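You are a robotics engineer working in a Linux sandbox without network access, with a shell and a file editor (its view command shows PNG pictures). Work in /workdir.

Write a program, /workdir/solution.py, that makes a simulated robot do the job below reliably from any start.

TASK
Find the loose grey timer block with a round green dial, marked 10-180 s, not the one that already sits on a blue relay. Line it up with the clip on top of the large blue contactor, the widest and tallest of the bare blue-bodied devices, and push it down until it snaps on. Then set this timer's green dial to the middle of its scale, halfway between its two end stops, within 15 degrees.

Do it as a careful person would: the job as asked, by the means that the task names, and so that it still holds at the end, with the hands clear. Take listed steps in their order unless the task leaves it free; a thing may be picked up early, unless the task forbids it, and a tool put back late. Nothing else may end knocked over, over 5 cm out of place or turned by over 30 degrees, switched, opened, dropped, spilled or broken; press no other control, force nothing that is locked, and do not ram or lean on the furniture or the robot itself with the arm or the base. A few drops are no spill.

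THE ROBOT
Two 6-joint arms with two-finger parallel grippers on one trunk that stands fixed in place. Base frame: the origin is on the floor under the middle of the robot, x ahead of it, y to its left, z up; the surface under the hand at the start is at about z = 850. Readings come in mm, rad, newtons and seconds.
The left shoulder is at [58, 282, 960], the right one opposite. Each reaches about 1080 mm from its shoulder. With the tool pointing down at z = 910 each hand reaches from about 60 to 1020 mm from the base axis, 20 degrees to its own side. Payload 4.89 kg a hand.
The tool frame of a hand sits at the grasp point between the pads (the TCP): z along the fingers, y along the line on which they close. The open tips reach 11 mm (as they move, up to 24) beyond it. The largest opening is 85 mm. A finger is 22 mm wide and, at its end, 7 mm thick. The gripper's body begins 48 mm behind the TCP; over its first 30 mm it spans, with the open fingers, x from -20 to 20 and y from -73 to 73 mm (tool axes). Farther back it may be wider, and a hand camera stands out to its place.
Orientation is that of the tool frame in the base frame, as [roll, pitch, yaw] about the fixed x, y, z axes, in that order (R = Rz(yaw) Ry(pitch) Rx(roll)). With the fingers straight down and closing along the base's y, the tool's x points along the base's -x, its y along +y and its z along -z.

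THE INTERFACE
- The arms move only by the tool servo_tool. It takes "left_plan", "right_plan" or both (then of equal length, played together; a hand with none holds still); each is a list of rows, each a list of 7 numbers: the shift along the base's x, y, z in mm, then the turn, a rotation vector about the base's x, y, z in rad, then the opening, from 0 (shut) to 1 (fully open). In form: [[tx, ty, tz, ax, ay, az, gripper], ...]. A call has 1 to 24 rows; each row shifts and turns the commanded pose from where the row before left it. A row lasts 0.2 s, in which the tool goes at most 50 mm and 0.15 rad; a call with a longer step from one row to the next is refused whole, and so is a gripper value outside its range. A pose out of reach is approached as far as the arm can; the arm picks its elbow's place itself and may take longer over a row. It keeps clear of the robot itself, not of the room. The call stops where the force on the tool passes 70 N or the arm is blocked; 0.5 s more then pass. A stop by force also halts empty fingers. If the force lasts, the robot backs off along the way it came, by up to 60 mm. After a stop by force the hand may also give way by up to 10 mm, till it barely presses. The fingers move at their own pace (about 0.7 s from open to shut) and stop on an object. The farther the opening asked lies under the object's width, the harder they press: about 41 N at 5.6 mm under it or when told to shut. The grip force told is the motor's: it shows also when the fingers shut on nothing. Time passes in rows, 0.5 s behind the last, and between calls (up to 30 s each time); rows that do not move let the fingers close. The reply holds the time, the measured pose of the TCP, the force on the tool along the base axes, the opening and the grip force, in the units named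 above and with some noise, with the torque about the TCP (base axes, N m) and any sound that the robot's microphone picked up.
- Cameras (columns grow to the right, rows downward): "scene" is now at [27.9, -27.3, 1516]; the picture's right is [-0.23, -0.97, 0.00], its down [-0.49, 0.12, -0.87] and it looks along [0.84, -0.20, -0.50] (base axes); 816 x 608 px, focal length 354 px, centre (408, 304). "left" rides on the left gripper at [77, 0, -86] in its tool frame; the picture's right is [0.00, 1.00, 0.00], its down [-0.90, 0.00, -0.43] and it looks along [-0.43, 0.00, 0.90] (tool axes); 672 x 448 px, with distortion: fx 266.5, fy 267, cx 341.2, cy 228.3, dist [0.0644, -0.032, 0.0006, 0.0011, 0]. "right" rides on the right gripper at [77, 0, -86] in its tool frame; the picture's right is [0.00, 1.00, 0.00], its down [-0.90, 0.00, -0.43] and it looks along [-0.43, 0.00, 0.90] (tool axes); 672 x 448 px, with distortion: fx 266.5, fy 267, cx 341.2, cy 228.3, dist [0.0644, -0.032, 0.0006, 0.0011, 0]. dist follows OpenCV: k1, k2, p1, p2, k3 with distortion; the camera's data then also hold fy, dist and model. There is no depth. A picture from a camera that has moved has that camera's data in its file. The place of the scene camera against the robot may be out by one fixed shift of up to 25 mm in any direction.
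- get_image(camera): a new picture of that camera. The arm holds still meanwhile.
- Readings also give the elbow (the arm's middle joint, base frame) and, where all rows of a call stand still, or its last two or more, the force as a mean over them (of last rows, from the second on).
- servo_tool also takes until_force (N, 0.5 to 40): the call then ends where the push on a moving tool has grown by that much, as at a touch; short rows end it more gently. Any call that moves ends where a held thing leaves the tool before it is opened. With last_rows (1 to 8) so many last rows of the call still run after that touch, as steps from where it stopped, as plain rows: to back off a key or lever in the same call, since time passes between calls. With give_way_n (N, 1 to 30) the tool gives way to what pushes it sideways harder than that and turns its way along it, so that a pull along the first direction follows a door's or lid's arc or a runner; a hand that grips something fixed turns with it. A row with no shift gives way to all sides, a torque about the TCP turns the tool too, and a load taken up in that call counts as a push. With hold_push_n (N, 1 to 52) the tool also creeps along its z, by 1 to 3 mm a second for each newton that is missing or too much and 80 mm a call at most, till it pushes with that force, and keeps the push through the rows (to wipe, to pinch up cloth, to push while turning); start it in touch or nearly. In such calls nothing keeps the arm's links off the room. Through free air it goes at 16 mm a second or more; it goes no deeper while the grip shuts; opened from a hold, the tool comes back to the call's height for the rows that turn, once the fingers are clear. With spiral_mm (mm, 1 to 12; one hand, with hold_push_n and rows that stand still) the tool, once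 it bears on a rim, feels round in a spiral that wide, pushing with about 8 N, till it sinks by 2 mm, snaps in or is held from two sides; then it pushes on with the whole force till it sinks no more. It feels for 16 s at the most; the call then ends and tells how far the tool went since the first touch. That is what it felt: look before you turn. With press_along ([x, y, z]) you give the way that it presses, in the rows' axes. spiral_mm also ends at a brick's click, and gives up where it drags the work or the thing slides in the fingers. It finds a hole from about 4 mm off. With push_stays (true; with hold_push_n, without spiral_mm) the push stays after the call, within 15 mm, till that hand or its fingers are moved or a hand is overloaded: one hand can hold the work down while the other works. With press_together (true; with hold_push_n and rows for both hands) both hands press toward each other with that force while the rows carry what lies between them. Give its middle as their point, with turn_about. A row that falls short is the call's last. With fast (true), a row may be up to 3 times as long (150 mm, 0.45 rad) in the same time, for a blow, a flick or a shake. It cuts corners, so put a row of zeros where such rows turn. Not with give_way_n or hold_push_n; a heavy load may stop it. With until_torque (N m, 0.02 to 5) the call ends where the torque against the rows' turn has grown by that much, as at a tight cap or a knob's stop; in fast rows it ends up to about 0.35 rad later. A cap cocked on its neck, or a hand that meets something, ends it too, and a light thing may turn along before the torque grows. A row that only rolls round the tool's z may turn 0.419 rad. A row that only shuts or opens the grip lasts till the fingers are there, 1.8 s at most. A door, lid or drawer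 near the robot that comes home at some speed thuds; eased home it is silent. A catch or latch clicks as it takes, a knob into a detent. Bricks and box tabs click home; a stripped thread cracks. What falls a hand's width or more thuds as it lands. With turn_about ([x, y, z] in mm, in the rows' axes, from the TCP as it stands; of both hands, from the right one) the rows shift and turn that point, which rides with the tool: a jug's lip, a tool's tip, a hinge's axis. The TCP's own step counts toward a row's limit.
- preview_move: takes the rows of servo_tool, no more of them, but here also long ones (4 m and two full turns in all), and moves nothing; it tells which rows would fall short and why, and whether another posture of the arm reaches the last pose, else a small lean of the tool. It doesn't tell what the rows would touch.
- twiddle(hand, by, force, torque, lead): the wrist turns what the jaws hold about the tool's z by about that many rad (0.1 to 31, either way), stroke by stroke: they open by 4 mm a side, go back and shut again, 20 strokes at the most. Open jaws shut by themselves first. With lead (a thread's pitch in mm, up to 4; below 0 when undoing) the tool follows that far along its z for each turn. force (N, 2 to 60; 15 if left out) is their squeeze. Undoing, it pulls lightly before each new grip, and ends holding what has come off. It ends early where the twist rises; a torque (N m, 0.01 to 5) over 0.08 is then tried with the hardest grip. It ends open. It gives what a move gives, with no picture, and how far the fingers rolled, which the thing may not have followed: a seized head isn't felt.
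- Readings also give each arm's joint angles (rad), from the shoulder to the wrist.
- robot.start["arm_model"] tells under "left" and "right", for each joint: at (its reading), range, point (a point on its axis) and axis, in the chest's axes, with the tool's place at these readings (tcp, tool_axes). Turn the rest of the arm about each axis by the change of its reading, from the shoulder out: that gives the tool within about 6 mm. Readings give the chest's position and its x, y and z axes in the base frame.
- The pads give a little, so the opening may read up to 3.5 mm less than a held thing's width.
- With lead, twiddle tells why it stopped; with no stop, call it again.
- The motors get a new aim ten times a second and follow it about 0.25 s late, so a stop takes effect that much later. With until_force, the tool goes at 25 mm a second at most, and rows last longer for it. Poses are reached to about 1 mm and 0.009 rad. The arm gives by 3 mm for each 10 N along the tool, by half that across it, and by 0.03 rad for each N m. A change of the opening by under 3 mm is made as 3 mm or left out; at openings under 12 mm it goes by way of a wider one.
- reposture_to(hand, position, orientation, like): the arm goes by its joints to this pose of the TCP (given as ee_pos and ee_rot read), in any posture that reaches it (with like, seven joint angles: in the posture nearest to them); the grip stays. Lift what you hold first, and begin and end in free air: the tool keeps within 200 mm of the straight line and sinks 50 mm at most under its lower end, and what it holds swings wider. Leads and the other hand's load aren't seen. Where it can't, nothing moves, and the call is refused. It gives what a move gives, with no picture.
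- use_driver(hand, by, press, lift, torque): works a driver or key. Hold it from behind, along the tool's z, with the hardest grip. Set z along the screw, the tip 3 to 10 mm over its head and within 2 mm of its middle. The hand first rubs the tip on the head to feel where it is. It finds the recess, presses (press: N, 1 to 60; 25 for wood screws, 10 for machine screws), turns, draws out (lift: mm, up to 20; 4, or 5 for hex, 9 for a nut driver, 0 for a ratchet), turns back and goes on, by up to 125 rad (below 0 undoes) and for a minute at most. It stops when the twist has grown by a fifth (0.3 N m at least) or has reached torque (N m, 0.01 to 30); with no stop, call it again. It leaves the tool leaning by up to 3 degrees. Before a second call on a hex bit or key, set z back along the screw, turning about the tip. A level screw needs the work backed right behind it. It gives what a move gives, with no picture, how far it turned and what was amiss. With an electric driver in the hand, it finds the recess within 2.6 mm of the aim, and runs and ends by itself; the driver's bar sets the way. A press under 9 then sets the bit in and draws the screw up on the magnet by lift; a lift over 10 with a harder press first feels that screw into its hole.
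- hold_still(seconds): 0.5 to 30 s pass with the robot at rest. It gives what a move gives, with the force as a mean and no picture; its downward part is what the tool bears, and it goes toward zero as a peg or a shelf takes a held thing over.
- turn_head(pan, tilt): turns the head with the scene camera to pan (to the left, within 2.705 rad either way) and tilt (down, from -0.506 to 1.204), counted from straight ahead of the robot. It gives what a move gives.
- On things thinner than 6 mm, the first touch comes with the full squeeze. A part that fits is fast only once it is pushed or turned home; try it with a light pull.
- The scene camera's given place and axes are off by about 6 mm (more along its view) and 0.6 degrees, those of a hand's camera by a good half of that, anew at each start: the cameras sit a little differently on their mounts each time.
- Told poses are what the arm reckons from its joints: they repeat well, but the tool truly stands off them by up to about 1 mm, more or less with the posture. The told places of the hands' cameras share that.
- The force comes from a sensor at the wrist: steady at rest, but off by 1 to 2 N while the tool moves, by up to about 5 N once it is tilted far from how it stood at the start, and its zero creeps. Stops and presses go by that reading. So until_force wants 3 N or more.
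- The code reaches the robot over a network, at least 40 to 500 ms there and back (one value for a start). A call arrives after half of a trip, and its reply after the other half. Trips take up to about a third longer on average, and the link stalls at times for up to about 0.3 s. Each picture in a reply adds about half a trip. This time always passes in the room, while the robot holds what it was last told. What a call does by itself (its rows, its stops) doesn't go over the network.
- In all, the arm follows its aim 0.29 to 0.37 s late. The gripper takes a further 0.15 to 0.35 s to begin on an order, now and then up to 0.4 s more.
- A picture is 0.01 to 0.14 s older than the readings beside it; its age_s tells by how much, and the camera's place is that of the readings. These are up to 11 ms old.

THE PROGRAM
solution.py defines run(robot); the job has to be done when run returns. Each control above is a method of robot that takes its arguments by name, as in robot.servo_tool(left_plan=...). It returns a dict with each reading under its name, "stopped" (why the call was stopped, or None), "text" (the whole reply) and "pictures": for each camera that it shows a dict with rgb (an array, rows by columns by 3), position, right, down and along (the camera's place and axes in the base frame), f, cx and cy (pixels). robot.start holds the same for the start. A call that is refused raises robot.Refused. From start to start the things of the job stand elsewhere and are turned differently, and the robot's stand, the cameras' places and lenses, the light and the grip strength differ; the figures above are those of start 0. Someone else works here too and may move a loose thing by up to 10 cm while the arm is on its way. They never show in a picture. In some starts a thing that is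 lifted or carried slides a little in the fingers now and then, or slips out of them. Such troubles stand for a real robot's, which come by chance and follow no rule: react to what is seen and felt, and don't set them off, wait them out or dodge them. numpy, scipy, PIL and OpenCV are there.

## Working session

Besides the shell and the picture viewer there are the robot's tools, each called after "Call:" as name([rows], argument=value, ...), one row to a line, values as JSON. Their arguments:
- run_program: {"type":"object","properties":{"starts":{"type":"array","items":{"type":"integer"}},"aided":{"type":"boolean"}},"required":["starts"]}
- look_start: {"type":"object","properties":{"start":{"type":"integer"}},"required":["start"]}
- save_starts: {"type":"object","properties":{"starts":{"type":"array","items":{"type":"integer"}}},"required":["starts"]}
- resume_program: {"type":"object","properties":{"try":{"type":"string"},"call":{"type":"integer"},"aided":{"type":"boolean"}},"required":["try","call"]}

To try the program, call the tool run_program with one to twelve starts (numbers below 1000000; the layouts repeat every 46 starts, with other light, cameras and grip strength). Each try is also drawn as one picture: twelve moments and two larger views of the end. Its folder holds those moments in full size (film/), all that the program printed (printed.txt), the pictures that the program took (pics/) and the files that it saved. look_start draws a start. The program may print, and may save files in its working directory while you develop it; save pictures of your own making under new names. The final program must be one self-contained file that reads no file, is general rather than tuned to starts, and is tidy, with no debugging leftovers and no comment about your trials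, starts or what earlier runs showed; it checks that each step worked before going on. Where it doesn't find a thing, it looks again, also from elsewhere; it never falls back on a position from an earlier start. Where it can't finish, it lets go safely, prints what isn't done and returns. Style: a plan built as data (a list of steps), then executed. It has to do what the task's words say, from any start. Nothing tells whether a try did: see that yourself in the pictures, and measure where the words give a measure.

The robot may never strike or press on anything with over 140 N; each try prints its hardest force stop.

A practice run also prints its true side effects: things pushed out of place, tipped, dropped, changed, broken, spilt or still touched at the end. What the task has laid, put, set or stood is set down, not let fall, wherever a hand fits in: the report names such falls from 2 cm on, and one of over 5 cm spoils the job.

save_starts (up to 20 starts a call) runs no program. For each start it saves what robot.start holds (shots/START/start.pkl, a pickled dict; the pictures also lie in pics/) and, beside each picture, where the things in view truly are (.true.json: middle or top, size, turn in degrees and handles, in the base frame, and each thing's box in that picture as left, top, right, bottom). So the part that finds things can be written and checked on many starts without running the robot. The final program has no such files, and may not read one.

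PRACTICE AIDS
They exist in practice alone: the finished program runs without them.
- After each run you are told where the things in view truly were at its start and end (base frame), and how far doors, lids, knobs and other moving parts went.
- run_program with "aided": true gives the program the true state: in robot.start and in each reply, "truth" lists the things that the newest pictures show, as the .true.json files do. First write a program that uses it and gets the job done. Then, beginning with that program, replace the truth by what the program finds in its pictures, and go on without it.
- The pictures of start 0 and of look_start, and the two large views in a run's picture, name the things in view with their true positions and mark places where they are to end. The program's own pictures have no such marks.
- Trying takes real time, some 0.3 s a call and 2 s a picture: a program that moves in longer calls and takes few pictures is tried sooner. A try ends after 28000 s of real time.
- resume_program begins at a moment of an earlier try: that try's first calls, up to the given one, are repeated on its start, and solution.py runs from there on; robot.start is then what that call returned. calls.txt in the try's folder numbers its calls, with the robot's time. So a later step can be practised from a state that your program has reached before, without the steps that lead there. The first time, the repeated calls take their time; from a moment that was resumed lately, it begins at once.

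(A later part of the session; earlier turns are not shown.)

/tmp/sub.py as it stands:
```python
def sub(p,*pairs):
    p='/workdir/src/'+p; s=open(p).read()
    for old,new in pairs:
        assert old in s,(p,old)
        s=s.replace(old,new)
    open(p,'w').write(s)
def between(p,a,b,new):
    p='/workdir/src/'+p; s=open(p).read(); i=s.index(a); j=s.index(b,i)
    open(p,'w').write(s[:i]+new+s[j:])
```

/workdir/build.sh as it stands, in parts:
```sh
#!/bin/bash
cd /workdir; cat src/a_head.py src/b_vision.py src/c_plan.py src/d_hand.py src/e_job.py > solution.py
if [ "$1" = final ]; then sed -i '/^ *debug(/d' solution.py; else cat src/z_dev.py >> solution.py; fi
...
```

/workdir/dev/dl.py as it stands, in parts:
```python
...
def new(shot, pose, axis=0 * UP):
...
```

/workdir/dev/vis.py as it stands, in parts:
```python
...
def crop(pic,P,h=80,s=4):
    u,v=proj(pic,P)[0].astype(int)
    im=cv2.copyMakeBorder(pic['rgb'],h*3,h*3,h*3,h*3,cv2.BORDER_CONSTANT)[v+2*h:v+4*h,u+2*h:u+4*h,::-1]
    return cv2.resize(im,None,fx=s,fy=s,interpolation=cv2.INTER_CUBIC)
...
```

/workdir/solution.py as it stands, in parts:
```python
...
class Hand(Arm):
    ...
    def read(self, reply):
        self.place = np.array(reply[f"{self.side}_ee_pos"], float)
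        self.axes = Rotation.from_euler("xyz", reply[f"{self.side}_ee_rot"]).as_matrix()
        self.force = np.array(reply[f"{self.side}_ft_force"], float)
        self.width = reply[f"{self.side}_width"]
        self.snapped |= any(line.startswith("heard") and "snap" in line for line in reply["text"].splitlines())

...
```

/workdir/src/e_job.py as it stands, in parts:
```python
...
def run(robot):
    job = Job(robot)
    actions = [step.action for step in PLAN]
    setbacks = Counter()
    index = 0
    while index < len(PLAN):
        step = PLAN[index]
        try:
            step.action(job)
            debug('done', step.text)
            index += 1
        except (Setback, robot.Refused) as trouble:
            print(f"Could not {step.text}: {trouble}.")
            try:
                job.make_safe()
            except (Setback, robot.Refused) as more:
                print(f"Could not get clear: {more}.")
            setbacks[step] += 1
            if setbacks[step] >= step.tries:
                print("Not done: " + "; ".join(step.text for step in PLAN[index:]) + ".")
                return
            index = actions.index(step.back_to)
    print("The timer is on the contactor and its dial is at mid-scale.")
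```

```bash
cd /workdir; cat > /tmp/e.py <<'E'
exec(open('/tmp/sub.py').read())
sub('e_job.py',("        except (Setback, robot.Refused) as trouble:\n","        except (Setback, robot.Refused, ValueError) as trouble:\n"))
E
python3 /tmp/e.py; ./build.sh final; python3 dev/lint.py; rm -rf src_v6; cp -r src src_v6; cp solution.py final_v6.py
```

```text
1513 solution.py
unused def run
unused name TRAVEL 861
undefined []
long [] blank3 0 words []
```

Call:
run_program(starts=[465,470,477,480,500,503,504,479,495,473,469,462])

```text
start 465: the program ran to its end; ended at 804 s after 387 calls; force stops 0; side effects: none; picture: runs/047_start465/film.png
truly, at the start (base frame, mm): large contactor middle [913.0, -47.0, 896.0], turned 103.0 degrees; 10-180 s delay dial middle [880.0, -120.0, 903.0], turned to -90.0 degrees (shut -135.0, open 135.0); level timer mode dial middle [799.0, 139.0, 915.0], turned to -0.0 degrees (shut -135.0, open 135.0); level timer range dial middle [812.0, 139.0, 915.0], turned to -0.0 degrees (shut -135.0, open 135.0); level timer time dial middle [825.0, 140.0, 917.0], turned to -0.0 degrees (shut -135.0, open 135.0); phase monitor middle [823.0, 113.0, 890.0], turned -90.0 degrees; level timer middle [815.0, 136.0, 882.0], turned -88.0 degrees; time relay middle [823.0, 92.0, 890.0], turned -90.0 degrees; float switch middle [810.0, 193.0, 871.0], turned -112.0 degrees; time relay middle [824.0, 69.0, 890.0], turned -90.0 degrees; float middle [805.0, 196.0, 865.0], slid to 5.0 (shut 0.0, open 8.0); float switch lead middle [844.0, 165.0, 899.0]; push-button contact block middle [798.0, 21.0, 863.0], turned -87.0 degrees; contact block catch middle [778.0, 297.0, 858.0], turned to -0.0 degrees (shut 0.0, open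 16.0); auxiliary contact block middle [798.0, 296.0, 869.0], turned -91.0 degrees; starter stop button middle [869.0, 36.0, 922.0], slid to 4.0 (shut 0.0, open 4.0)
truly, at the end (base frame, mm): large contactor middle [952.0, -56.0, 896.0], turned 88.0 degrees; 10-180 s delay dial middle [951.0, -56.0, 993.0], turned to -3.0 degrees (shut -135.0, open 135.0); contact block catch middle [779.0, 349.0, 858.0], turned to -0.0 degrees (shut 0.0, open 16.0); auxiliary contact block middle [799.0, 349.0, 869.0], turned -90.0 degrees; contact block catch middle [778.0, 297.0, 858.0], turned to -0.0 degrees (shut 0.0, open 16.0); auxiliary contact block middle [798.0, 296.0, 869.0], turned -91.0 degrees; timer release catch middle [864.0, 433.0, 941.0], turned to -0.0 degrees (shut 0.0, open 16.0)
truly, parts that move: 10-180 s delay dial turns from -135 (shut) to 135 (open) degrees: -90 at the start, -90.1 to -3 on the way, -3 at the end; level timer mode dial turns from -135 (shut) to 135 (open) degrees: -0 at the start, -0 to -0 on the way, -0 at the end; level timer range dial turns from -135 (shut) to 135 (open) degrees: -0 at the start, -0 to -0 on the way, -0 at the end; level timer time dial turns from -135 (shut) to 135 (open) degrees: -0 at the start, -0 to -0 on the way, -0 at the end; float slides from 0 (shut) to 8 (open) mm: 5 at the start, 5 to 5 on the way, 5 at the end; contact block catch turns from 0 (shut) to 16 (open) degrees: -0 at the start, -0 to -0 on the way, -0 at the end; starter stop button slides from 0 (shut) to 4 (open) mm: 4 at the start, 4 to 4 on the way, 4 at the end; timer release catch turns from 0 (shut) to 16 (open) degrees: -0 at the start, -0 to -0 on the way, -0 at the end
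Could not pick up the timer: stopped in row 10 (right hand): the held thing left the tool; the commanded pose is now the measured one.
Could not bring them within one arm's reach: something is in the way of the fingers.
Could not pick up the timer: stopped in row 12 (left hand): the held thing left the tool; the commanded pose is now the measured one.
The timer is on the contactor and its dial is at mid-scale.

start 470: the program ran to its end; ended at 192 s after 129 calls; force stops 0; side effects: none; picture: runs/047_start470/film.png
truly, at the start (base frame, mm): large contactor middle [1041.0, -77.0, 896.0], turned 151.0 degrees; 10-180 s delay dial middle [780.0, -70.0, 903.0], turned to -90.0 degrees (shut -135.0, open 135.0); level timer mode dial middle [699.0, 188.0, 915.0], turned to -0.0 degrees (shut -135.0, open 135.0); level timer range dial middle [712.0, 189.0, 915.0], turned to -0.0 degrees (shut -135.0, open 135.0); level timer time dial middle [725.0, 189.0, 917.0], turned to -0.0 degrees (shut -135.0, open 135.0); phase monitor middle [723.0, 163.0, 890.0], turned -90.0 degrees; time relay middle [723.0, 142.0, 890.0], turned -90.0 degrees; time relay middle [724.0, 119.0, 890.0], turned -90.0 degrees; level timer middle [715.0, 186.0, 882.0], turned -88.0 degrees; float switch lead middle [744.0, 215.0, 899.0]; current dial middle [769.0, 100.0, 926.0], turned to 0.0 degrees (shut -135.0, open 135.0); green box middle [760.0, -350.0, 888.0], turned -90.0 degrees; float switch middle [710.0, 243.0, 871.0], turned -112.0 degrees; starter stop button middle [769.0, 86.0, 922.0], slid to 4.0 (shut 0.0, open 4.0); float middle [705.0, 246.0, 865.0], slid to 5.0 (shut 0.0, open 8.0); push-button contact block middle [698.0, 71.0, 863.0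], turned -87.0 degrees
truly, at the end (base frame, mm): large contactor middle [1008.0, -76.0, 896.0], turned 152.0 degrees; 10-180 s delay dial middle [1007.0, -77.0, 993.0], turned to 0.1 degrees (shut -135.0, open 135.0); contact block plunger middle [699.0, 386.0, 887.0], slid to -0.0 (shut 0.0, open 3.0); contact block catch middle [680.0, 399.0, 858.0], turned to -0.0 degrees (shut 0.0, open 16.0); auxiliary contact block middle [699.0, 399.0, 869.0], turned -90.0 degrees; contact block catch middle [678.0, 347.0, 858.0], turned to -0.0 degrees (shut 0.0, open 16.0); auxiliary contact block middle [698.0, 346.0, 869.0], turned -91.0 degrees; 0.1-30 s delay dial middle [785.0, 484.0, 975.0], turned to 0.0 degrees (shut -135.0, open 135.0); timer release catch middle [764.0, 483.0, 941.0], turned to -0.0 degrees (shut 0.0, open 16.0); pneumatic timer middle [785.0, 484.0, 947.0], turned -85.0 degrees; label flap middle [763.0, 307.0, 912.0], turned to -0.0 degrees (shut 0.0, open 100.0); level timer mode dial middle [699.0, 188.0, 915.0], turned to -0.0 degrees (shut -135.0, open 135.0); level timer range dial middle [712.0, 189.0, 915.0], turned to -0.0 degrees (shut -135.0, open 135.0); overload stop button middle [726.0, 597.0, 916.0], slid to -0.0 (shut 0.0, open 2.0); green box middle [760.0, -350.0, 888.0], turned -90.0 degrees; float switch middle [710.0, 243.0, 871.0], turned -112.0 degrees
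truly, parts that move: 10-180 s delay dial turns from -135 (shut) to 135 (open) degrees: -90 at the start, -90 to 0.1 on the way, 0.1 at the end; level timer mode dial turns from -135 (shut) to 135 (open) degrees: -0 at the start, -0 to -0 on the way, -0 at the end; level timer range dial turns from -135 (shut) to 135 (open) degrees: -0 at the start, -0 to -0 on the way, -0 at the end; level timer time dial turns from -135 (shut) to 135 (open) degrees: -0 at the start, -0 to -0 on the way, -0 at the end; current dial turns from -135 (shut) to 135 (open) degrees: 0 at the start, 0 to 0 on the way, 0 at the end; starter stop button slides from 0 (shut) to 4 (open) mm: 4 at the start, 4 to 4 on the way, 4 at the end; float slides from 0 (shut) to 8 (open) mm: 5 at the start, 5 to 5 on the way, 5 at the end; contact block plunger slides from 0 (shut) to 3 (open) mm: -0 at the start, -0 to -0 on the way, -0 at the end
The timer is on the contactor and its dial is at mid-scale.

start 477: the program ran to its end; ended at 360 s after 187 calls; force stops 0; side effects: none; picture: runs/047_start477/film.png
truly, at the start (base frame, mm): large contactor middle [1038.0, -56.0, 896.0], turned 162.0 degrees; 10-180 s delay dial middle [830.0, -70.0, 903.0], turned to -90.0 degrees (shut -135.0, open 135.0); level timer mode dial middle [749.0, 188.0, 915.0], turned to -0.0 degrees (shut -135.0, open 135.0); level timer range dial middle [762.0, 189.0, 915.0], turned to -0.0 degrees (shut -135.0, open 135.0); level timer time dial middle [775.0, 189.0, 917.0], turned to -0.0 degrees (shut -135.0, open 135.0); time relay middle [773.0, 142.0, 890.0], turned -90.0 degrees; phase monitor middle [773.0, 163.0, 890.0], turned -90.0 degrees; time relay middle [774.0,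 119.0, 890.0], turned -90.0 degrees; level timer middle [765.0, 186.0, 882.0], turned -88.0 degrees; current dial middle [819.0, 100.0, 926.0], turned to 0.0 degrees (shut -135.0, open 135.0); float switch lead middle [794.0, 215.0, 899.0]; starter stop button middle [819.0, 86.0, 922.0], slid to 4.0 (shut 0.0, open 4.0); starter start button middle [820.0, 70.0, 926.0], slid to 0.0 (shut 0.0, open 4.0); push-button contact block middle [748.0, 71.0, 863.0], turned -87.0 degrees; float switch middle [760.0, 243.0, 871.0], turned -112.0 degrees; float middle [755.0, 246.0, 865.0], slid to 5.0 (shut 0.0, open 8.0)
truly, at the end (base frame, mm): large contactor middle [1015.0, -54.0, 896.0], turned 140.0 degrees; 10-180 s delay dial middle [1014.0, -55.0, 993.0], turned to -0.5 degrees (shut -135.0, open 135.0); contact block catch middle [730.0, 399.0, 858.0], turned to -0.0 degrees (shut 0.0, open 16.0); contact block catch middle [728.0, 347.0, 858.0], turned to -0.0 degrees (shut 0.0, open 16.0); auxiliary contact block middle [749.0, 399.0, 869.0], turned -90.0 degrees; auxiliary contact block middle [748.0, 346.0, 869.0], turned -91.0 degrees; timer release catch middle [814.0, 483.0, 941.0], turned to -0.0 degrees (shut 0.0, open 16.0); 0.1-30 s delay dial middle [835.0, 484.0, 975.0], turned to 0.0 degrees (shut -135.0, open 135.0); level timer mode dial middle [749.0, 188.0, 915.0], turned to -0.0 degrees (shut -135.0, open 135.0); pneumatic timer middle [835.0, 484.0, 947.0], turned -85.0 degrees; label flap middle [813.0, 307.0, 912.0], turned to -0.0 degrees (shut 0.0, open 100.0); level timer range dial middle [762.0, 189.0, 915.0], turned to -0.0 degrees (shut -135.0, open 135.0); float middle [755.0, 246.0, 865.0], slid to 5.0 (shut 0.0, open 8.0); float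 switch middle [760.0, 243.0, 871.0], turned -112.0 degrees; green box middle [810.0, -350.0, 888.0], turned -90.0 degrees; level timer time dial middle [775.0, 189.0, 917.0], turned to -0.0 degrees (shut -135.0, open 135.0)
truly, parts that move: 10-180 s delay dial turns from -135 (shut) to 135 (open) degrees: -90 at the start, -90.1 to -0.5 on the way, -0.5 at the end; level timer mode dial turns from -135 (shut) to 135 (open) degrees: -0 at the start, -0 to -0 on the way, -0 at the end; level timer range dial turns from -135 (shut) to 135 (open) degrees: -0 at the start, -0 to -0 on the way, -0 at the end; level timer time dial turns from -135 (shut) to 135 (open) degrees: -0 at the start, -0 to -0 on the way, -0 at the end; current dial turns from -135 (shut) to 135 (open) degrees: 0 at the start, 0 to 0 on the way, 0 at the end; starter stop button slides from 0 (shut) to 4 (open) mm: 4 at the start, 4 to 4 on the way, 4 at the end; starter start button slides from 0 (shut) to 4 (open) mm: 0 at the start, 0 to 0 on the way, 0 at the end; float slides from 0 (shut) to 8 (open) mm: 5 at the start, 5 to 5 on the way, 5 at the end
Could not snap it onto the contactor: the clip is out of this grasp's reach.
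The timer is on the contactor and its dial is at mid-scale.

start 480: the program ran to its end; ended at 209 s after 129 calls; force stops 0; side effects: none; picture: runs/047_start480/film.png
truly, at the start (base frame, mm): large contactor middle [966.0, -132.0, 896.0], turned 93.0 degrees; 10-180 s delay dial middle [880.0, -120.0, 903.0], turned to -90.0 degrees (shut -135.0, open 135.0); green box middle [860.0, -400.0, 888.0], turned -90.0 degrees; terminal screwdriver middle [865.0, -265.0, 865.0], turned -2.0 degrees; level timer mode dial middle [799.0, 139.0, 915.0], turned to -0.0 degrees (shut -135.0, open 135.0); red box middle [855.0, -625.0, 888.0], turned -90.0 degrees; level timer range dial middle [812.0, 139.0, 915.0], turned to -0.0 degrees (shut -135.0, open 135.0); float switch middle [810.0, 193.0, 871.0], turned -112.0 degrees; level timer middle [815.0, 136.0, 882.0], turned -88.0 degrees; float middle [805.0, 196.0, 865.0], slid to 5.0 (shut 0.0, open 8.0); contact block catch middle [778.0, 297.0, 858.0], turned to -0.0 degrees (shut 0.0, open 16.0); phase monitor middle [823.0, 113.0, 890.0], turned -90.0 degrees; auxiliary contact block middle [798.0, 296.0, 869.0], turned -91.0 degrees; float switch lead middle [844.0, 165.0, 899.0]; time relay middle [823.0, 92.0, 890.0], turned -90.0 degrees; time relay middle [824.0, 69.0, 890.0], turned -90.0 degrees
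truly, at the end (base frame, mm): large contactor middle [988.0, -171.0, 896.0], turned 83.0 degrees; 10-180 s delay dial middle [987.0, -171.0, 993.0], turned to -1.1 degrees (shut -135.0, open 135.0); contact block catch middle [779.0, 349.0, 858.0], turned to -0.0 degrees (shut 0.0, open 16.0); auxiliary contact block middle [799.0, 349.0, 869.0], turned -90.0 degrees; contact block catch middle [778.0, 297.0, 858.0], turned to -0.0 degrees (shut 0.0, open 16.0); auxiliary contact block middle [798.0, 296.0, 869.0], turned -91.0 degrees; timer release catch middle [864.0, 433.0, 941.0], turned to -0.0 degrees (shut 0.0, open 16.0)
truly, parts that move: 10-180 s delay dial turns from -135 (shut) to 135 (open) degrees: -90 at the start, -90 to -1.1 on the way, -1.1 at the end; level timer mode dial turns from -135 (shut) to 135 (open) degrees: -0 at the start, -0 to -0 on the way, -0 at the end; level timer range dial turns from -135 (shut) to 135 (open) degrees: -0 at the start, -0 to -0 on the way, -0 at the end; float slides from 0 (shut) to 8 (open) mm: 5 at the start, 5 to 5 on the way, 5 at the end; contact block catch turns from 0 (shut) to 16 (open) degrees: -0 at the start, -0 to -0 on the way, -0 at the end; contact block catch turns from 0 (shut) to 16 (open) degrees: -0 at the start, -0 to -0 on the way, -0 at the end; contact block catch turns from 0 (shut) to 16 (open) degrees: -0 at the start, -0 to -0 on the way, -0 at the end; timer release catch turns from 0 (shut) to 16 (open) degrees: -0 at the start, -0 to -0 on the way, -0 at the end
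The timer is on the contactor and its dial is at mid-scale.

start 500: the program ran to its end; ended at 192 s after 129 calls; force stops 0; side effects: none; picture: runs/047_start500/film.png
truly, at the start (base frame, mm): large contactor middle [1034.0, -44.0, 896.0], turned -53.0 degrees; 10-180 s delay dial middle [780.0, -20.0, 903.0], turned to -90.0 degrees (shut -135.0, open 135.0); level timer mode dial middle [699.0, 238.0, 915.0], turned to -0.0 degrees (shut -135.0, open 135.0); level timer range dial middle [712.0, 239.0, 915.0], turned to -0.0 degrees (shut -135.0, open 135.0); level timer time dial middle [725.0, 239.0, 917.0], turned to -0.0 degrees (shut -135.0, open 135.0); float switch lead middle [744.0, 265.0, 899.0]; label flap middle [764.0, 357.0, 912.0], turned to -0.0 degrees (shut 0.0, open 100.0); phase monitor middle [723.0, 213.0, 890.0], turned -90.0 degrees; contact block plunger middle [698.0, 383.0, 887.0], slid to -0.0 (shut 0.0, open 3.0); float switch middle [710.0, 293.0, 871.0], turned -112.0 degrees; level timer middle [715.0, 236.0, 882.0], turned -88.0 degrees; time relay middle [723.0, 192.0, 890.0], turned -90.0 degrees; float middle [705.0, 296.0, 865.0], slid to 5.0 (shut 0.0, open 8.0); current dial middle [769.0, 150.0, 926.0], turned to 0.0 degrees (shut -135.0, open 135.0); time relay middle [724.0, 169.0, 890.0], turned -90.0 degrees; auxiliary contact block middle [698.0, 396.0, 869.0], turned -91.0 degrees
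truly, at the end (base frame, mm): large contactor middle [1003.0, -46.0, 896.0], turned -57.0 degrees; 10-180 s delay dial middle [1004.0, -45.0, 993.0], turned to -4.2 degrees (shut -135.0, open 135.0); contact block plunger middle [698.0, 383.0, 887.0], slid to -0.0 (shut 0.0, open 3.0); contact block plunger middle [699.0, 436.0, 887.0], slid to -0.0 (shut 0.0, open 3.0); contact block catch middle [678.0, 397.0, 858.0], turned to -0.0 degrees (shut 0.0, open 16.0); auxiliary contact block middle [698.0, 396.0, 869.0], turned -91.0 degrees; contact block catch middle [680.0, 449.0, 858.0], turned to -0.0 degrees (shut 0.0, open 16.0); auxiliary contact block middle [699.0, 449.0, 869.0], turned -90.0 degrees; level timer mode dial middle [699.0, 238.0, 915.0], turned to -0.0 degrees (shut -135.0, open 135.0); level timer range dial middle [712.0, 239.0, 915.0], turned to -0.0 degrees (shut -135.0, open 135.0); label flap middle [764.0, 357.0, 912.0], turned to -0.0 degrees (shut 0.0, open 100.0); level timer time dial middle [725.0, 239.0, 917.0], turned to -0.0 degrees (shut -135.0, open 135.0); float switch middle [710.0, 293.0, 871.0], turned -112.0 degrees; float middle [705.0, 296.0, 865.0], slid to 5.0 (shut 0.0, open 8.0); timer release catch middle [764.0, 533.0, 941.0], turned to -0.0 degrees (shut 0.0, open 16.0); 0.1-30 s delay dial middle [785.0, 534.0, 975.0], turned to 0.0 degrees (shut -135.0, open 135.0)
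truly, parts that move: 10-180 s delay dial turns from -135 (shut) to 135 (open) degrees: -90 at the start, -90 to -4.2 on the way, -4.2 at the end; level timer mode dial turns from -135 (shut) to 135 (open) degrees: -0 at the start, -0 to -0 on the way, -0 at the end; level timer range dial turns from -135 (shut) to 135 (open) degrees: -0 at the start, -0 to -0 on the way, -0 at the end; level timer time dial turns from -135 (shut) to 135 (open) degrees: -0 at the start, -0 to -0 on the way, -0 at the end; label flap turns from 0 (shut) to 100 (open) degrees: -0 at the start, -0 to -0 on the way, -0 at the end; contact block plunger slides from 0 (shut) to 3 (open) mm: -0 at the start, -0 to -0 on the way, -0 at the end; float slides from 0 (shut) to 8 (open) mm: 5 at the start, 5 to 5 on the way, 5 at the end; current dial turns from -135 (shut) to 135 (open) degrees: 0 at the start, 0 to 0 on the way, 0 at the end
The timer is on the contactor and its dial is at mid-scale.

start 503: the program ran to its end; ended at 258 s after 183 calls; force stops 0; side effects: none; picture: runs/047_start503/film.png
truly, at the start (base frame, mm): large contactor middle [1032.0, -32.0, 896.0], turned -101.0 degrees; 10-180 s delay dial middle [830.0, -20.0, 903.0], turned to -90.0 degrees (shut -135.0, open 135.0); level timer mode dial middle [749.0, 238.0, 915.0], turned to -0.0 degrees (shut -135.0, open 135.0); level timer range dial middle [762.0, 239.0, 915.0], turned to -0.0 degrees (shut -135.0, open 135.0); level timer time dial middle [775.0, 239.0, 917.0], turned to -0.0 degrees (shut -135.0, open 135.0); phase monitor middle [773.0, 213.0, 890.0], turned -90.0 degrees; time relay middle [773.0, 192.0, 890.0], turned -90.0 degrees; time relay middle [774.0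, 169.0, 890.0], turned -90.0 degrees; level timer middle [765.0, 236.0, 882.0], turned -88.0 degrees; green box middle [810.0, -300.0, 888.0], turned -90.0 degrees; push-button contact block middle [748.0, 121.0, 863.0], turned -87.0 degrees; float switch middle [760.0, 293.0, 871.0], turned -112.0 degrees; float switch lead middle [794.0, 265.0, 899.0]; current dial middle [819.0, 150.0, 926.0], turned to 0.0 degrees (shut -135.0, open 135.0); float middle [755.0, 296.0, 865.0], slid to 5.0 (shut 0.0, open 8.0); starter stop button middle [819.0, 136.0, 922.0], slid to 4.0 (shut 0.0, open 4.0)
truly, at the end (base frame, mm): large contactor middle [1032.0, -34.0, 896.0], turned -92.0 degrees; 10-180 s delay dial middle [1033.0, -34.0, 993.0], turned to -1.7 degrees (shut -135.0, open 135.0); auxiliary contact block middle [748.0, 396.0, 869.0], turned -91.0 degrees; contact block catch middle [730.0, 449.0, 858.0], turned to -0.0 degrees (shut 0.0, open 16.0); auxiliary contact block middle [749.0, 449.0, 869.0], turned -90.0 degrees; level timer mode dial middle [749.0, 238.0, 915.0], turned to -0.0 degrees (shut -135.0, open 135.0); level timer range dial middle [762.0, 239.0, 915.0], turned to -0.0 degrees (shut -135.0, open 135.0); float middle [755.0, 296.0, 865.0], slid to 5.0 (shut 0.0, open 8.0); float switch middle [760.0, 293.0, 871.0], turned -112.0 degrees; level timer time dial middle [775.0, 239.0, 917.0], turned to -0.0 degrees (shut -135.0, open 135.0); label flap middle [814.0, 357.0, 912.0], turned to -0.0 degrees (shut 0.0, open 100.0); timer release catch middle [814.0, 533.0, 941.0], turned to -0.0 degrees (shut 0.0, open 16.0); 0.1-30 s delay dial middle [835.0, 534.0, 975.0], turned to 0.0 degrees (shut -135.0, open 135.0); level timer middle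 [765.0, 236.0, 882.0], turned -88.0 degrees; float switch lead middle [794.0, 265.0, 899.0]; pneumatic timer middle [835.0, 534.0, 947.0], turned -85.0 degrees
truly, parts that move: 10-180 s delay dial turns from -135 (shut) to 135 (open) degrees: -90 at the start, -90 to -1.7 on the way, -1.7 at the end; level timer mode dial turns from -135 (shut) to 135 (open) degrees: -0 at the start, -0 to -0 on the way, -0 at the end; level timer range dial turns from -135 (shut) to 135 (open) degrees: -0 at the start, -0 to -0 on the way, -0 at the end; level timer time dial turns from -135 (shut) to 135 (open) degrees: -0 at the start, -0 to -0 on the way, -0 at the end; current dial turns from -135 (shut) to 135 (open) degrees: 0 at the start, 0 to 0 on the way, 0 at the end; float slides from 0 (shut) to 8 (open) mm: 5 at the start, 5 to 5 on the way, 5 at the end; starter stop button slides from 0 (shut) to 4 (open) mm: 4 at the start, 4 to 4 on the way, 4 at the end; contact block catch turns from 0 (shut) to 16 (open) degrees: -0 at the start, -0 to -0 on the way, -0 at the end
The timer is on the contactor and its dial is at mid-scale.

start 504: the program ran to its end; ended at 260 s after 154 calls; force stops 0; side effects: none; picture: runs/047_start504/film.png
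truly, at the start (base frame, mm): large contactor middle [967.0, -70.0, 896.0], turned -160.0 degrees; 10-180 s delay dial middle [880.0, -70.0, 903.0], turned to -90.0 degrees (shut -135.0, open 135.0); level timer mode dial middle [799.0, 188.0, 915.0], turned to -0.0 degrees (shut -135.0, open 135.0); level timer range dial middle [812.0, 189.0, 915.0], turned to -0.0 degrees (shut -135.0, open 135.0); level timer time dial middle [825.0, 189.0, 917.0], turned to -0.0 degrees (shut -135.0, open 135.0); time relay middle [823.0, 142.0, 890.0], turned -90.0 degrees; time relay middle [824.0, 119.0, 890.0], turned -90.0 degrees; phase monitor middle [823.0, 163.0, 890.0], turned -90.0 degrees; push-button contact block middle [798.0, 71.0, 863.0], turned -87.0 degrees; level timer middle [815.0, 186.0, 882.0], turned -88.0 degrees; float switch middle [810.0, 243.0, 871.0], turned -112.0 degrees; float middle [805.0, 246.0, 865.0], slid to 5.0 (shut 0.0, open 8.0); float switch lead middle [844.0, 215.0, 899.0]; current dial middle [869.0, 100.0, 926.0], turned to 0.0 degrees (shut -135.0, open 135.0); starter stop button middle [869.0, 86.0, 922.0], slid to 4.0 (shut 0.0, open 4.0); starter start button middle [870.0, 70.0, 926.0], slid to 0.0 (shut 0.0, open 4.0)
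truly, at the end (base frame, mm): large contactor middle [968.0, -113.0, 896.0], turned -147.0 degrees; 10-180 s delay dial middle [969.0, -115.0, 993.0], turned to -0.3 degrees (shut -135.0, open 135.0); auxiliary contact block middle [799.0, 399.0, 869.0], turned -90.0 degrees; auxiliary contact block middle [798.0, 346.0, 869.0], turned -91.0 degrees
truly, parts that move: 10-180 s delay dial turns from -135 (shut) to 135 (open) degrees: -90 at the start, -90 to -0.3 on the way, -0.3 at the end; level timer mode dial turns from -135 (shut) to 135 (open) degrees: -0 at the start, -0 to -0 on the way, -0 at the end; level timer range dial turns from -135 (shut) to 135 (open) degrees: -0 at the start, -0 to -0 on the way, -0 at the end; level timer time dial turns from -135 (shut) to 135 (open) degrees: -0 at the start, -0 to -0 on the way, -0 at the end; float slides from 0 (shut) to 8 (open) mm: 5 at the start, 5 to 5 on the way, 5 at the end; current dial turns from -135 (shut) to 135 (open) degrees: 0 at the start, 0 to 0 on the way, 0 at the end; starter stop button slides from 0 (shut) to 4 (open) mm: 4 at the start, 4 to 4 on the way, 4 at the end; starter start button slides from 0 (shut) to 4 (open) mm: 0 at the start, 0 to 0 on the way, 0 at the end
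The timer is on the contactor and its dial is at mid-scale.

start 479: the program ran to its end; ended at 154 s after 86 calls; force stops 0; side effects: none; picture: runs/047_start479/film.png
truly, at the start (base frame, mm): large contactor middle [1037.0, -72.0, 896.0], turned -97.0 degrees; 10-180 s delay dial middle [880.0, -20.0, 903.0], turned to -90.0 degrees (shut -135.0, open 135.0); level timer mode dial middle [799.0, 238.0, 915.0], turned to -0.0 degrees (shut -135.0, open 135.0); level timer range dial middle [812.0, 239.0, 915.0], turned to -0.0 degrees (shut -135.0, open 135.0); level timer time dial middle [825.0, 239.0, 917.0], turned to -0.0 degrees (shut -135.0, open 135.0); time relay middle [823.0, 192.0, 890.0], turned -90.0 degrees; time relay middle [824.0, 169.0, 890.0], turned -90.0 degrees; phase monitor middle [823.0, 213.0, 890.0], turned -90.0 degrees; level timer middle [815.0, 236.0, 882.0], turned -88.0 degrees; push-button contact block middle [798.0, 121.0, 863.0], turned -87.0 degrees; current dial middle [869.0, 150.0, 926.0], turned to 0.0 degrees (shut -135.0, open 135.0); starter stop button middle [869.0, 136.0, 922.0], slid to 4.0 (shut 0.0, open 4.0); starter start button middle [870.0, 120.0, 926.0], slid to 0.0 (shut 0.0, open 4.0); float switch lead middle [844.0, 265.0, 899.0]; float switch middle [810.0, 293.0, 871.0], turned -112.0 degrees; float middle [805.0, 296.0, 865.0], slid to 5.0 (shut 0.0, open 8.0)
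truly, at the end (base frame, mm): large contactor middle [980.0, -47.0, 896.0], turned -98.0 degrees; 10-180 s delay dial middle [981.0, -48.0, 993.0], turned to -0.6 degrees (shut -135.0, open 135.0); contact block catch middle [778.0, 397.0, 858.0], turned to -0.0 degrees (shut 0.0, open 16.0); contact block catch middle [780.0, 449.0, 858.0], turned to -0.0 degrees (shut 0.0, open 16.0); auxiliary contact block middle [798.0, 396.0, 869.0], turned -91.0 degrees; auxiliary contact block middle [799.0, 449.0, 869.0], turned -90.0 degrees; level timer mode dial middle [799.0, 238.0, 915.0], turned to -0.0 degrees (shut -135.0, open 135.0); level timer range dial middle [812.0, 239.0, 915.0], turned to -0.0 degrees (shut -135.0, open 135.0)
truly, parts that move: 10-180 s delay dial turns from -135 (shut) to 135 (open) degrees: -90 at the start, -90 to -0.6 on the way, -0.6 at the end; level timer mode dial turns from -135 (shut) to 135 (open) degrees: -0 at the start, -0 to -0 on the way, -0 at the end; level timer range dial turns from -135 (shut) to 135 (open) degrees: -0 at the start, -0 to -0 on the way, -0 at the end; level timer time dial turns from -135 (shut) to 135 (open) degrees: -0 at the start, -0 to -0 on the way, -0 at the end; current dial turns from -135 (shut) to 135 (open) degrees: 0 at the start, 0 to 0 on the way, 0 at the end; starter stop button slides from 0 (shut) to 4 (open) mm: 4 at the start, 4 to 4 on the way, 4 at the end; starter start button slides from 0 (shut) to 4 (open) mm: 0 at the start, 0 to 0 on the way, 0 at the end; float slides from 0 (shut) to 8 (open) mm: 5 at the start, 5 to 5 on the way, 5 at the end
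The timer is on the contactor and its dial is at mid-scale.

start 495: the program ran to its end; ended at 248 s after 164 calls; force stops 0; side effects: none; picture: runs/047_start495/film.png
truly, at the start (base frame, mm): large contactor middle [1075.0, -164.0, 896.0], turned 124.0 degrees; 10-180 s delay dial middle [880.0, -120.0, 903.0], turned to -90.0 degrees (shut -135.0, open 135.0); level timer mode dial middle [799.0, 138.0, 915.0], turned to -0.0 degrees (shut -135.0, open 135.0); level timer range dial middle [812.0, 139.0, 915.0], turned to -0.0 degrees (shut -135.0, open 135.0); level timer time dial middle [825.0, 139.0, 917.0], turned to -0.0 degrees (shut -135.0, open 135.0); time relay middle [823.0, 92.0, 890.0], turned -90.0 degrees; phase monitor middle [823.0, 113.0, 890.0], turned -90.0 degrees; time relay middle [824.0, 69.0, 890.0], turned -90.0 degrees; level timer middle [815.0, 136.0, 882.0], turned -88.0 degrees; push-button contact block middle [798.0, 21.0, 863.0], turned -87.0 degrees; float switch middle [810.0, 193.0, 871.0], turned -112.0 degrees; float switch lead middle [844.0, 165.0, 899.0]; float middle [805.0, 196.0, 865.0], slid to 5.0 (shut 0.0, open 8.0); starter stop button middle [869.0, 36.0, 922.0], slid to 4.0 (shut 0.0, open 4.0); starter start button middle [870.0, 20.0, 926.0], slid to 0.0 (shut 0.0, open 4.0); contact block catch middle [778.0, 297.0, 858.0], turned to -0.0 degrees (shut 0.0, open 16.0)
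truly, at the end (base frame, mm): large contactor middle [1074.0, -163.0, 896.0], turned 116.0 degrees; 10-180 s delay dial middle [1072.0, -164.0, 993.0], turned to -0.3 degrees (shut -135.0, open 135.0); contact block catch middle [779.0, 349.0, 858.0], turned to -0.0 degrees (shut 0.0, open 16.0); auxiliary contact block middle [799.0, 349.0, 869.0], turned -90.0 degrees; auxiliary contact block middle [798.0, 296.0, 869.0], turned -91.0 degrees; timer release catch middle [864.0, 433.0, 941.0], turned to -0.0 degrees (shut 0.0, open 16.0)
truly, parts that move: 10-180 s delay dial turns from -135 (shut) to 135 (open) degrees: -90 at the start, -90 to -0.3 on the way, -0.3 at the end; level timer mode dial turns from -135 (shut) to 135 (open) degrees: -0 at the start, -0 to -0 on the way, -0 at the end; level timer range dial turns from -135 (shut) to 135 (open) degrees: -0 at the start, -0 to -0 on the way, -0 at the end; level timer time dial turns from -135 (shut) to 135 (open) degrees: -0 at the start, -0 to -0 on the way, -0 at the end; float slides from 0 (shut) to 8 (open) mm: 5 at the start, 5 to 5 on the way, 5 at the end; starter stop button slides from 0 (shut) to 4 (open) mm: 4 at the start, 4 to 4 on the way, 4 at the end; starter start button slides from 0 (shut) to 4 (open) mm: 0 at the start, 0 to 0 on the way, 0 at the end; contact block catch turns from 0 (shut) to 16 (open) degrees: -0 at the start, -0 to -0 on the way, -0 at the end
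The timer is on the contactor and its dial is at mid-scale.

start 473: the program ran to its end; ended at 176 s after 100 calls; force stops 0; side effects: none; picture: runs/047_start473/film.png
truly, at the start (base frame, mm): large contactor middle [1023.0, -82.0, 896.0], turned 89.0 degrees; 10-180 s delay dial middle [830.0, -70.0, 903.0], turned to -90.0 degrees (shut -135.0, open 135.0); level timer mode dial middle [749.0, 189.0, 915.0], turned to -0.0 degrees (shut -135.0, open 135.0); level timer range dial middle [762.0, 189.0, 915.0], turned to -0.0 degrees (shut -135.0, open 135.0); green box middle [810.0, -350.0, 888.0], turned -90.0 degrees; terminal screwdriver middle [815.0, -215.0, 865.0], turned -2.0 degrees; level timer middle [765.0, 186.0, 882.0], turned -88.0 degrees; float switch middle [760.0, 243.0, 871.0], turned -112.0 degrees; phase monitor middle [773.0, 163.0, 890.0], turned -90.0 degrees; float middle [755.0, 246.0, 865.0], slid to 5.0 (shut 0.0, open 8.0); float switch lead middle [794.0, 215.0, 899.0]; time relay middle [773.0, 142.0, 890.0], turned -90.0 degrees; time relay middle [774.0, 119.0, 890.0], turned -90.0 degrees; contact block catch middle [728.0, 347.0, 858.0], turned to -0.0 degrees (shut 0.0, open 16.0); auxiliary contact block middle [748.0, 346.0, 869.0], turned -91.0 degrees; label flap middle [813.0, 307.0, 912.0], turned to -0.0 degrees (shut 0.0, open 100.0)
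truly, at the end (base frame, mm): large contactor middle [1023.0, -78.0, 896.0], turned 89.0 degrees; 10-180 s delay dial middle [1021.0, -78.0, 993.0], turned to 1.2 degrees (shut -135.0, open 135.0); contact block catch middle [728.0, 347.0, 858.0], turned to -0.0 degrees (shut 0.0, open 16.0); auxiliary contact block middle [749.0, 399.0, 869.0], turned -90.0 degrees; auxiliary contact block middle [748.0, 346.0, 869.0], turned -91.0 degrees; timer release catch middle [814.0, 483.0, 941.0], turned to -0.0 degrees (shut 0.0, open 16.0); 0.1-30 s delay dial middle [835.0, 485.0, 975.0], turned to 0.0 degrees (shut -135.0, open 135.0); level timer mode dial middle [749.0, 189.0, 915.0], turned to -0.0 degrees (shut -135.0, open 135.0); pneumatic timer middle [835.0, 485.0, 947.0], turned -85.0 degrees; label flap middle [813.0, 307.0, 912.0], turned to -0.0 degrees (shut 0.0, open 100.0); level timer range dial middle [762.0, 189.0, 915.0], turned to -0.0 degrees (shut -135.0, open 135.0); float middle [755.0, 246.0, 865.0], slid to 5.0 (shut 0.0, open 8.0); float switch middle [760.0, 243.0, 871.0], turned -112.0 degrees; green box middle [810.0, -350.0, 888.0], turned -90.0 degrees; overload relay middle [773.0, 581.0, 883.0], turned -89.0 degrees; float switch lead middle [794.0, 215.0, 899.0]
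truly, parts that move: 10-180 s delay dial turns from -135 (shut) to 135 (open) degrees: -90 at the start, -90 to 1.2 on the way, 1.2 at the end; level timer mode dial turns from -135 (shut) to 135 (open) degrees: -0 at the start, -0 to -0 on the way, -0 at the end; level timer range dial turns from -135 (shut) to 135 (open) degrees: -0 at the start, -0 to -0 on the way, -0 at the end; float slides from 0 (shut) to 8 (open) mm: 5 at the start, 5 to 5 on the way, 5 at the end; contact block catch turns from 0 (shut) to 16 (open) degrees: -0 at the start, -0 to -0 on the way, -0 at the end; label flap turns from 0 (shut) to 100 (open) degrees: -0 at the start, -0 to -0 on the way, -0 at the end; timer release catch turns from 0 (shut) to 16 (open) degrees: -0 at the start, -0 to -0 on the way, -0 at the end; 0.1-30 s delay dial turns from -135 (shut) to 135 (open) degrees: 0 at the start, 0 to 0 on the way, 0 at the end
The timer is on the contactor and its dial is at mid-scale.

start 469: the program ran to its end; ended at 212 s after 114 calls; force stops 0; side effects: none; picture: runs/047_start469/film.png
truly, at the start (base frame, mm): large contactor middle [1039.0, -44.0, 896.0], turned -149.0 degrees; 10-180 s delay dial middle [830.0, -20.0, 903.0], turned to -90.0 degrees (shut -135.0, open 135.0); level timer mode dial middle [749.0, 238.0, 915.0], turned to -0.0 degrees (shut -135.0, open 135.0); green box middle [810.0, -300.0, 888.0], turned -90.0 degrees; level timer range dial middle [762.0, 239.0, 915.0], turned to -0.0 degrees (shut -135.0, open 135.0); level timer time dial middle [775.0, 239.0, 917.0], turned to -0.0 degrees (shut -135.0, open 135.0); terminal screwdriver middle [815.0, -165.0, 865.0], turned -2.0 degrees; phase monitor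 middle [773.0, 213.0, 890.0], turned -90.0 degrees; time relay middle [773.0, 192.0, 890.0], turned -90.0 degrees; time relay middle [774.0, 169.0, 890.0], turned -90.0 degrees; level timer middle [765.0, 236.0, 882.0], turned -88.0 degrees; push-button contact block middle [748.0, 121.0, 863.0], turned -87.0 degrees; float switch middle [760.0, 293.0, 871.0], turned -112.0 degrees; float switch lead middle [794.0, 265.0, 899.0]; current dial middle [819.0, 150.0, 926.0], turned to 0.0 degrees (shut -135.0, open 135.0); float middle [755.0, 296.0, 865.0], slid to 5.0 (shut 0.0, open 8.0)
truly, at the end (base frame, mm): large contactor middle [1040.0, -45.0, 896.0], turned -154.0 degrees; 10-180 s delay dial middle [1041.0, -46.0, 993.0], turned to -1.3 degrees (shut -135.0, open 135.0); auxiliary contact block middle [748.0, 396.0, 869.0], turned -91.0 degrees; contact block catch middle [730.0, 449.0, 858.0], turned to -0.0 degrees (shut 0.0, open 16.0); auxiliary contact block middle [749.0, 449.0, 869.0], turned -90.0 degrees; level timer mode dial middle [749.0, 238.0, 915.0], turned to -0.0 degrees (shut -135.0, open 135.0); level timer range dial middle [762.0, 239.0, 915.0], turned to -0.0 degrees (shut -135.0, open 135.0); float middle [755.0, 296.0, 865.0], slid to 5.0 (shut 0.0, open 8.0); float switch middle [760.0, 293.0, 871.0], turned -112.0 degrees; level timer time dial middle [775.0, 239.0, 917.0], turned to -0.0 degrees (shut -135.0, open 135.0); label flap middle [814.0, 357.0, 912.0], turned to -0.0 degrees (shut 0.0, open 100.0); timer release catch middle [814.0, 533.0, 941.0], turned to -0.0 degrees (shut 0.0, open 16.0); 0.1-30 s delay dial middle [835.0, 534.0, 975.0], turned to 0.0 degrees (shut -135.0, open 135.0); level timer middle [765.0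, 236.0, 882.0], turned -88.0 degrees; float switch lead middle [794.0, 265.0, 899.0]; pneumatic timer middle [835.0, 534.0, 947.0], turned -85.0 degrees
truly, parts that move: 10-180 s delay dial turns from -135 (shut) to 135 (open) degrees: -90 at the start, -90 to -1.3 on the way, -1.3 at the end; level timer mode dial turns from -135 (shut) to 135 (open) degrees: -0 at the start, -0 to -0 on the way, -0 at the end; level timer range dial turns from -135 (shut) to 135 (open) degrees: -0 at the start, -0 to -0 on the way, -0 at the end; level timer time dial turns from -135 (shut) to 135 (open) degrees: -0 at the start, -0 to -0 on the way, -0 at the end; current dial turns from -135 (shut) to 135 (open) degrees: 0 at the start, 0 to 0 on the way, 0 at the end; float slides from 0 (shut) to 8 (open) mm: 5 at the start, 5 to 5 on the way, 5 at the end; contact block catch turns from 0 (shut) to 16 (open) degrees: -0 at the start, -0 to -0 on the way, -0 at the end; timer release catch turns from 0 (shut) to 16 (open) degrees: -0 at the start, -0 to -0 on the way, -0 at the end
The timer is on the contactor and its dial is at mid-scale.

start 462: the program ran to its end; ended at 160 s after 97 calls; force stops 0; side effects: none; picture: runs/047_start462/film.png
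truly, at the start (base frame, mm): large contactor middle [1017.0, -77.0, 896.0], turned 85.0 degrees; 10-180 s delay dial middle [880.0, -120.0, 903.0], turned to -90.0 degrees (shut -135.0, open 135.0); level timer mode dial middle [799.0, 138.0, 915.0], turned to -0.0 degrees (shut -135.0, open 135.0); level timer range dial middle [812.0, 139.0, 915.0], turned to -0.0 degrees (shut -135.0, open 135.0); contact block catch middle [778.0, 297.0, 858.0], turned to -0.0 degrees (shut 0.0, open 16.0); level timer time dial middle [825.0, 139.0, 917.0], turned to -0.0 degrees (shut -135.0, open 135.0); auxiliary contact block middle [798.0, 296.0, 869.0], turned -91.0 degrees; float middle [805.0, 196.0, 865.0], slid to 5.0 (shut 0.0, open 8.0); float switch middle [810.0, 193.0, 871.0], turned -112.0 degrees; level timer middle [815.0, 136.0, 882.0], turned -88.0 degrees; contact block catch middle [779.0, 349.0, 858.0], turned to -0.0 degrees (shut 0.0, open 16.0); phase monitor middle [823.0, 113.0, 890.0], turned -90.0 degrees; auxiliary contact block middle [799.0, 349.0, 869.0], turned -90.0 degrees; float switch lead middle [844.0, 165.0, 899.0]; time relay middle [823.0, 92.0, 890.0], turned -90.0 degrees; label flap middle [863.0, 257.0, 912.0], turned to -0.0 degrees (shut 0.0, open 100.0)
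truly, at the end (base frame, mm): large contactor middle [957.0, -34.0, 896.0], turned 85.0 degrees; 10-180 s delay dial middle [955.0, -34.0, 993.0], turned to 0.1 degrees (shut -135.0, open 135.0); contact block catch middle [779.0, 349.0, 858.0], turned to -0.0 degrees (shut 0.0, open 16.0); auxiliary contact block middle [799.0, 349.0, 869.0], turned -90.0 degrees; contact block catch middle [778.0, 297.0, 858.0], turned to -0.0 degrees (shut 0.0, open 16.0); auxiliary contact block middle [798.0, 296.0, 869.0], turned -91.0 degrees
truly, parts that move: 10-180 s delay dial turns from -135 (shut) to 135 (open) degrees: -90 at the start, -90 to 0.1 on the way, 0.1 at the end; level timer mode dial turns from -135 (shut) to 135 (open) degrees: -0 at the start, -0 to -0 on the way, -0 at the end; level timer range dial turns from -135 (shut) to 135 (open) degrees: -0 at the start, -0 to -0 on the way, -0 at the end; contact block catch turns from 0 (shut) to 16 (open) degrees: -0 at the start, -0 to -0 on the way, -0 at the end; level timer time dial turns from -135 (shut) to 135 (open) degrees: -0 at the start, -0 to -0 on the way, -0 at the end; float slides from 0 (shut) to 8 (open) mm: 5 at the start, 5 to 5 on the way, 5 at the end; contact block catch turns from 0 (shut) to 16 (open) degrees: -0 at the start, -0 to -0 on the way, -0 at the end; label flap turns from 0 (shut) to 100 (open) degrees: -0 at the start, -0 to -0 on the way, -0 at the end
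The timer is on the contactor and its dial is at mid-scale.
```

```bash
cd /workdir; ls runs/047_start465; ls runs/047_start465/pics | tail -3; python3 - <<'E'
import glob
from PIL import Image, ImageDraw
ims=[]
for s in [465,470,477,480,500,503,504,479,495,473,469,462]:
    f=sorted(glob.glob(f'/workdir/runs/047_start{s}/pics/*.png'))[-1]
    im=Image.open(f).convert('RGB').crop((200,150,480,400)).resize((336,300)); ImageDraw.Draw(im).text((4,4),str(s),fill='yellow'); ims.append(im)
o=Image.new('RGB',(336*4,900))
for i,im in enumerate(ims): o.paste(im,(336*(i%4),300*(i//4)))
o.save('/tmp/o.png')
E
cmp solution.py final_v6.py && echo same; grep -c . runs/047_start465/calls.txt; grep -i "thud\|snap" runs/047_start465/calls.txt | head
```

```text
calls.txt
film
film.png
pics
printed.txt
solution.py
426_right.png
436_right.json
436_right.png
same
387
```

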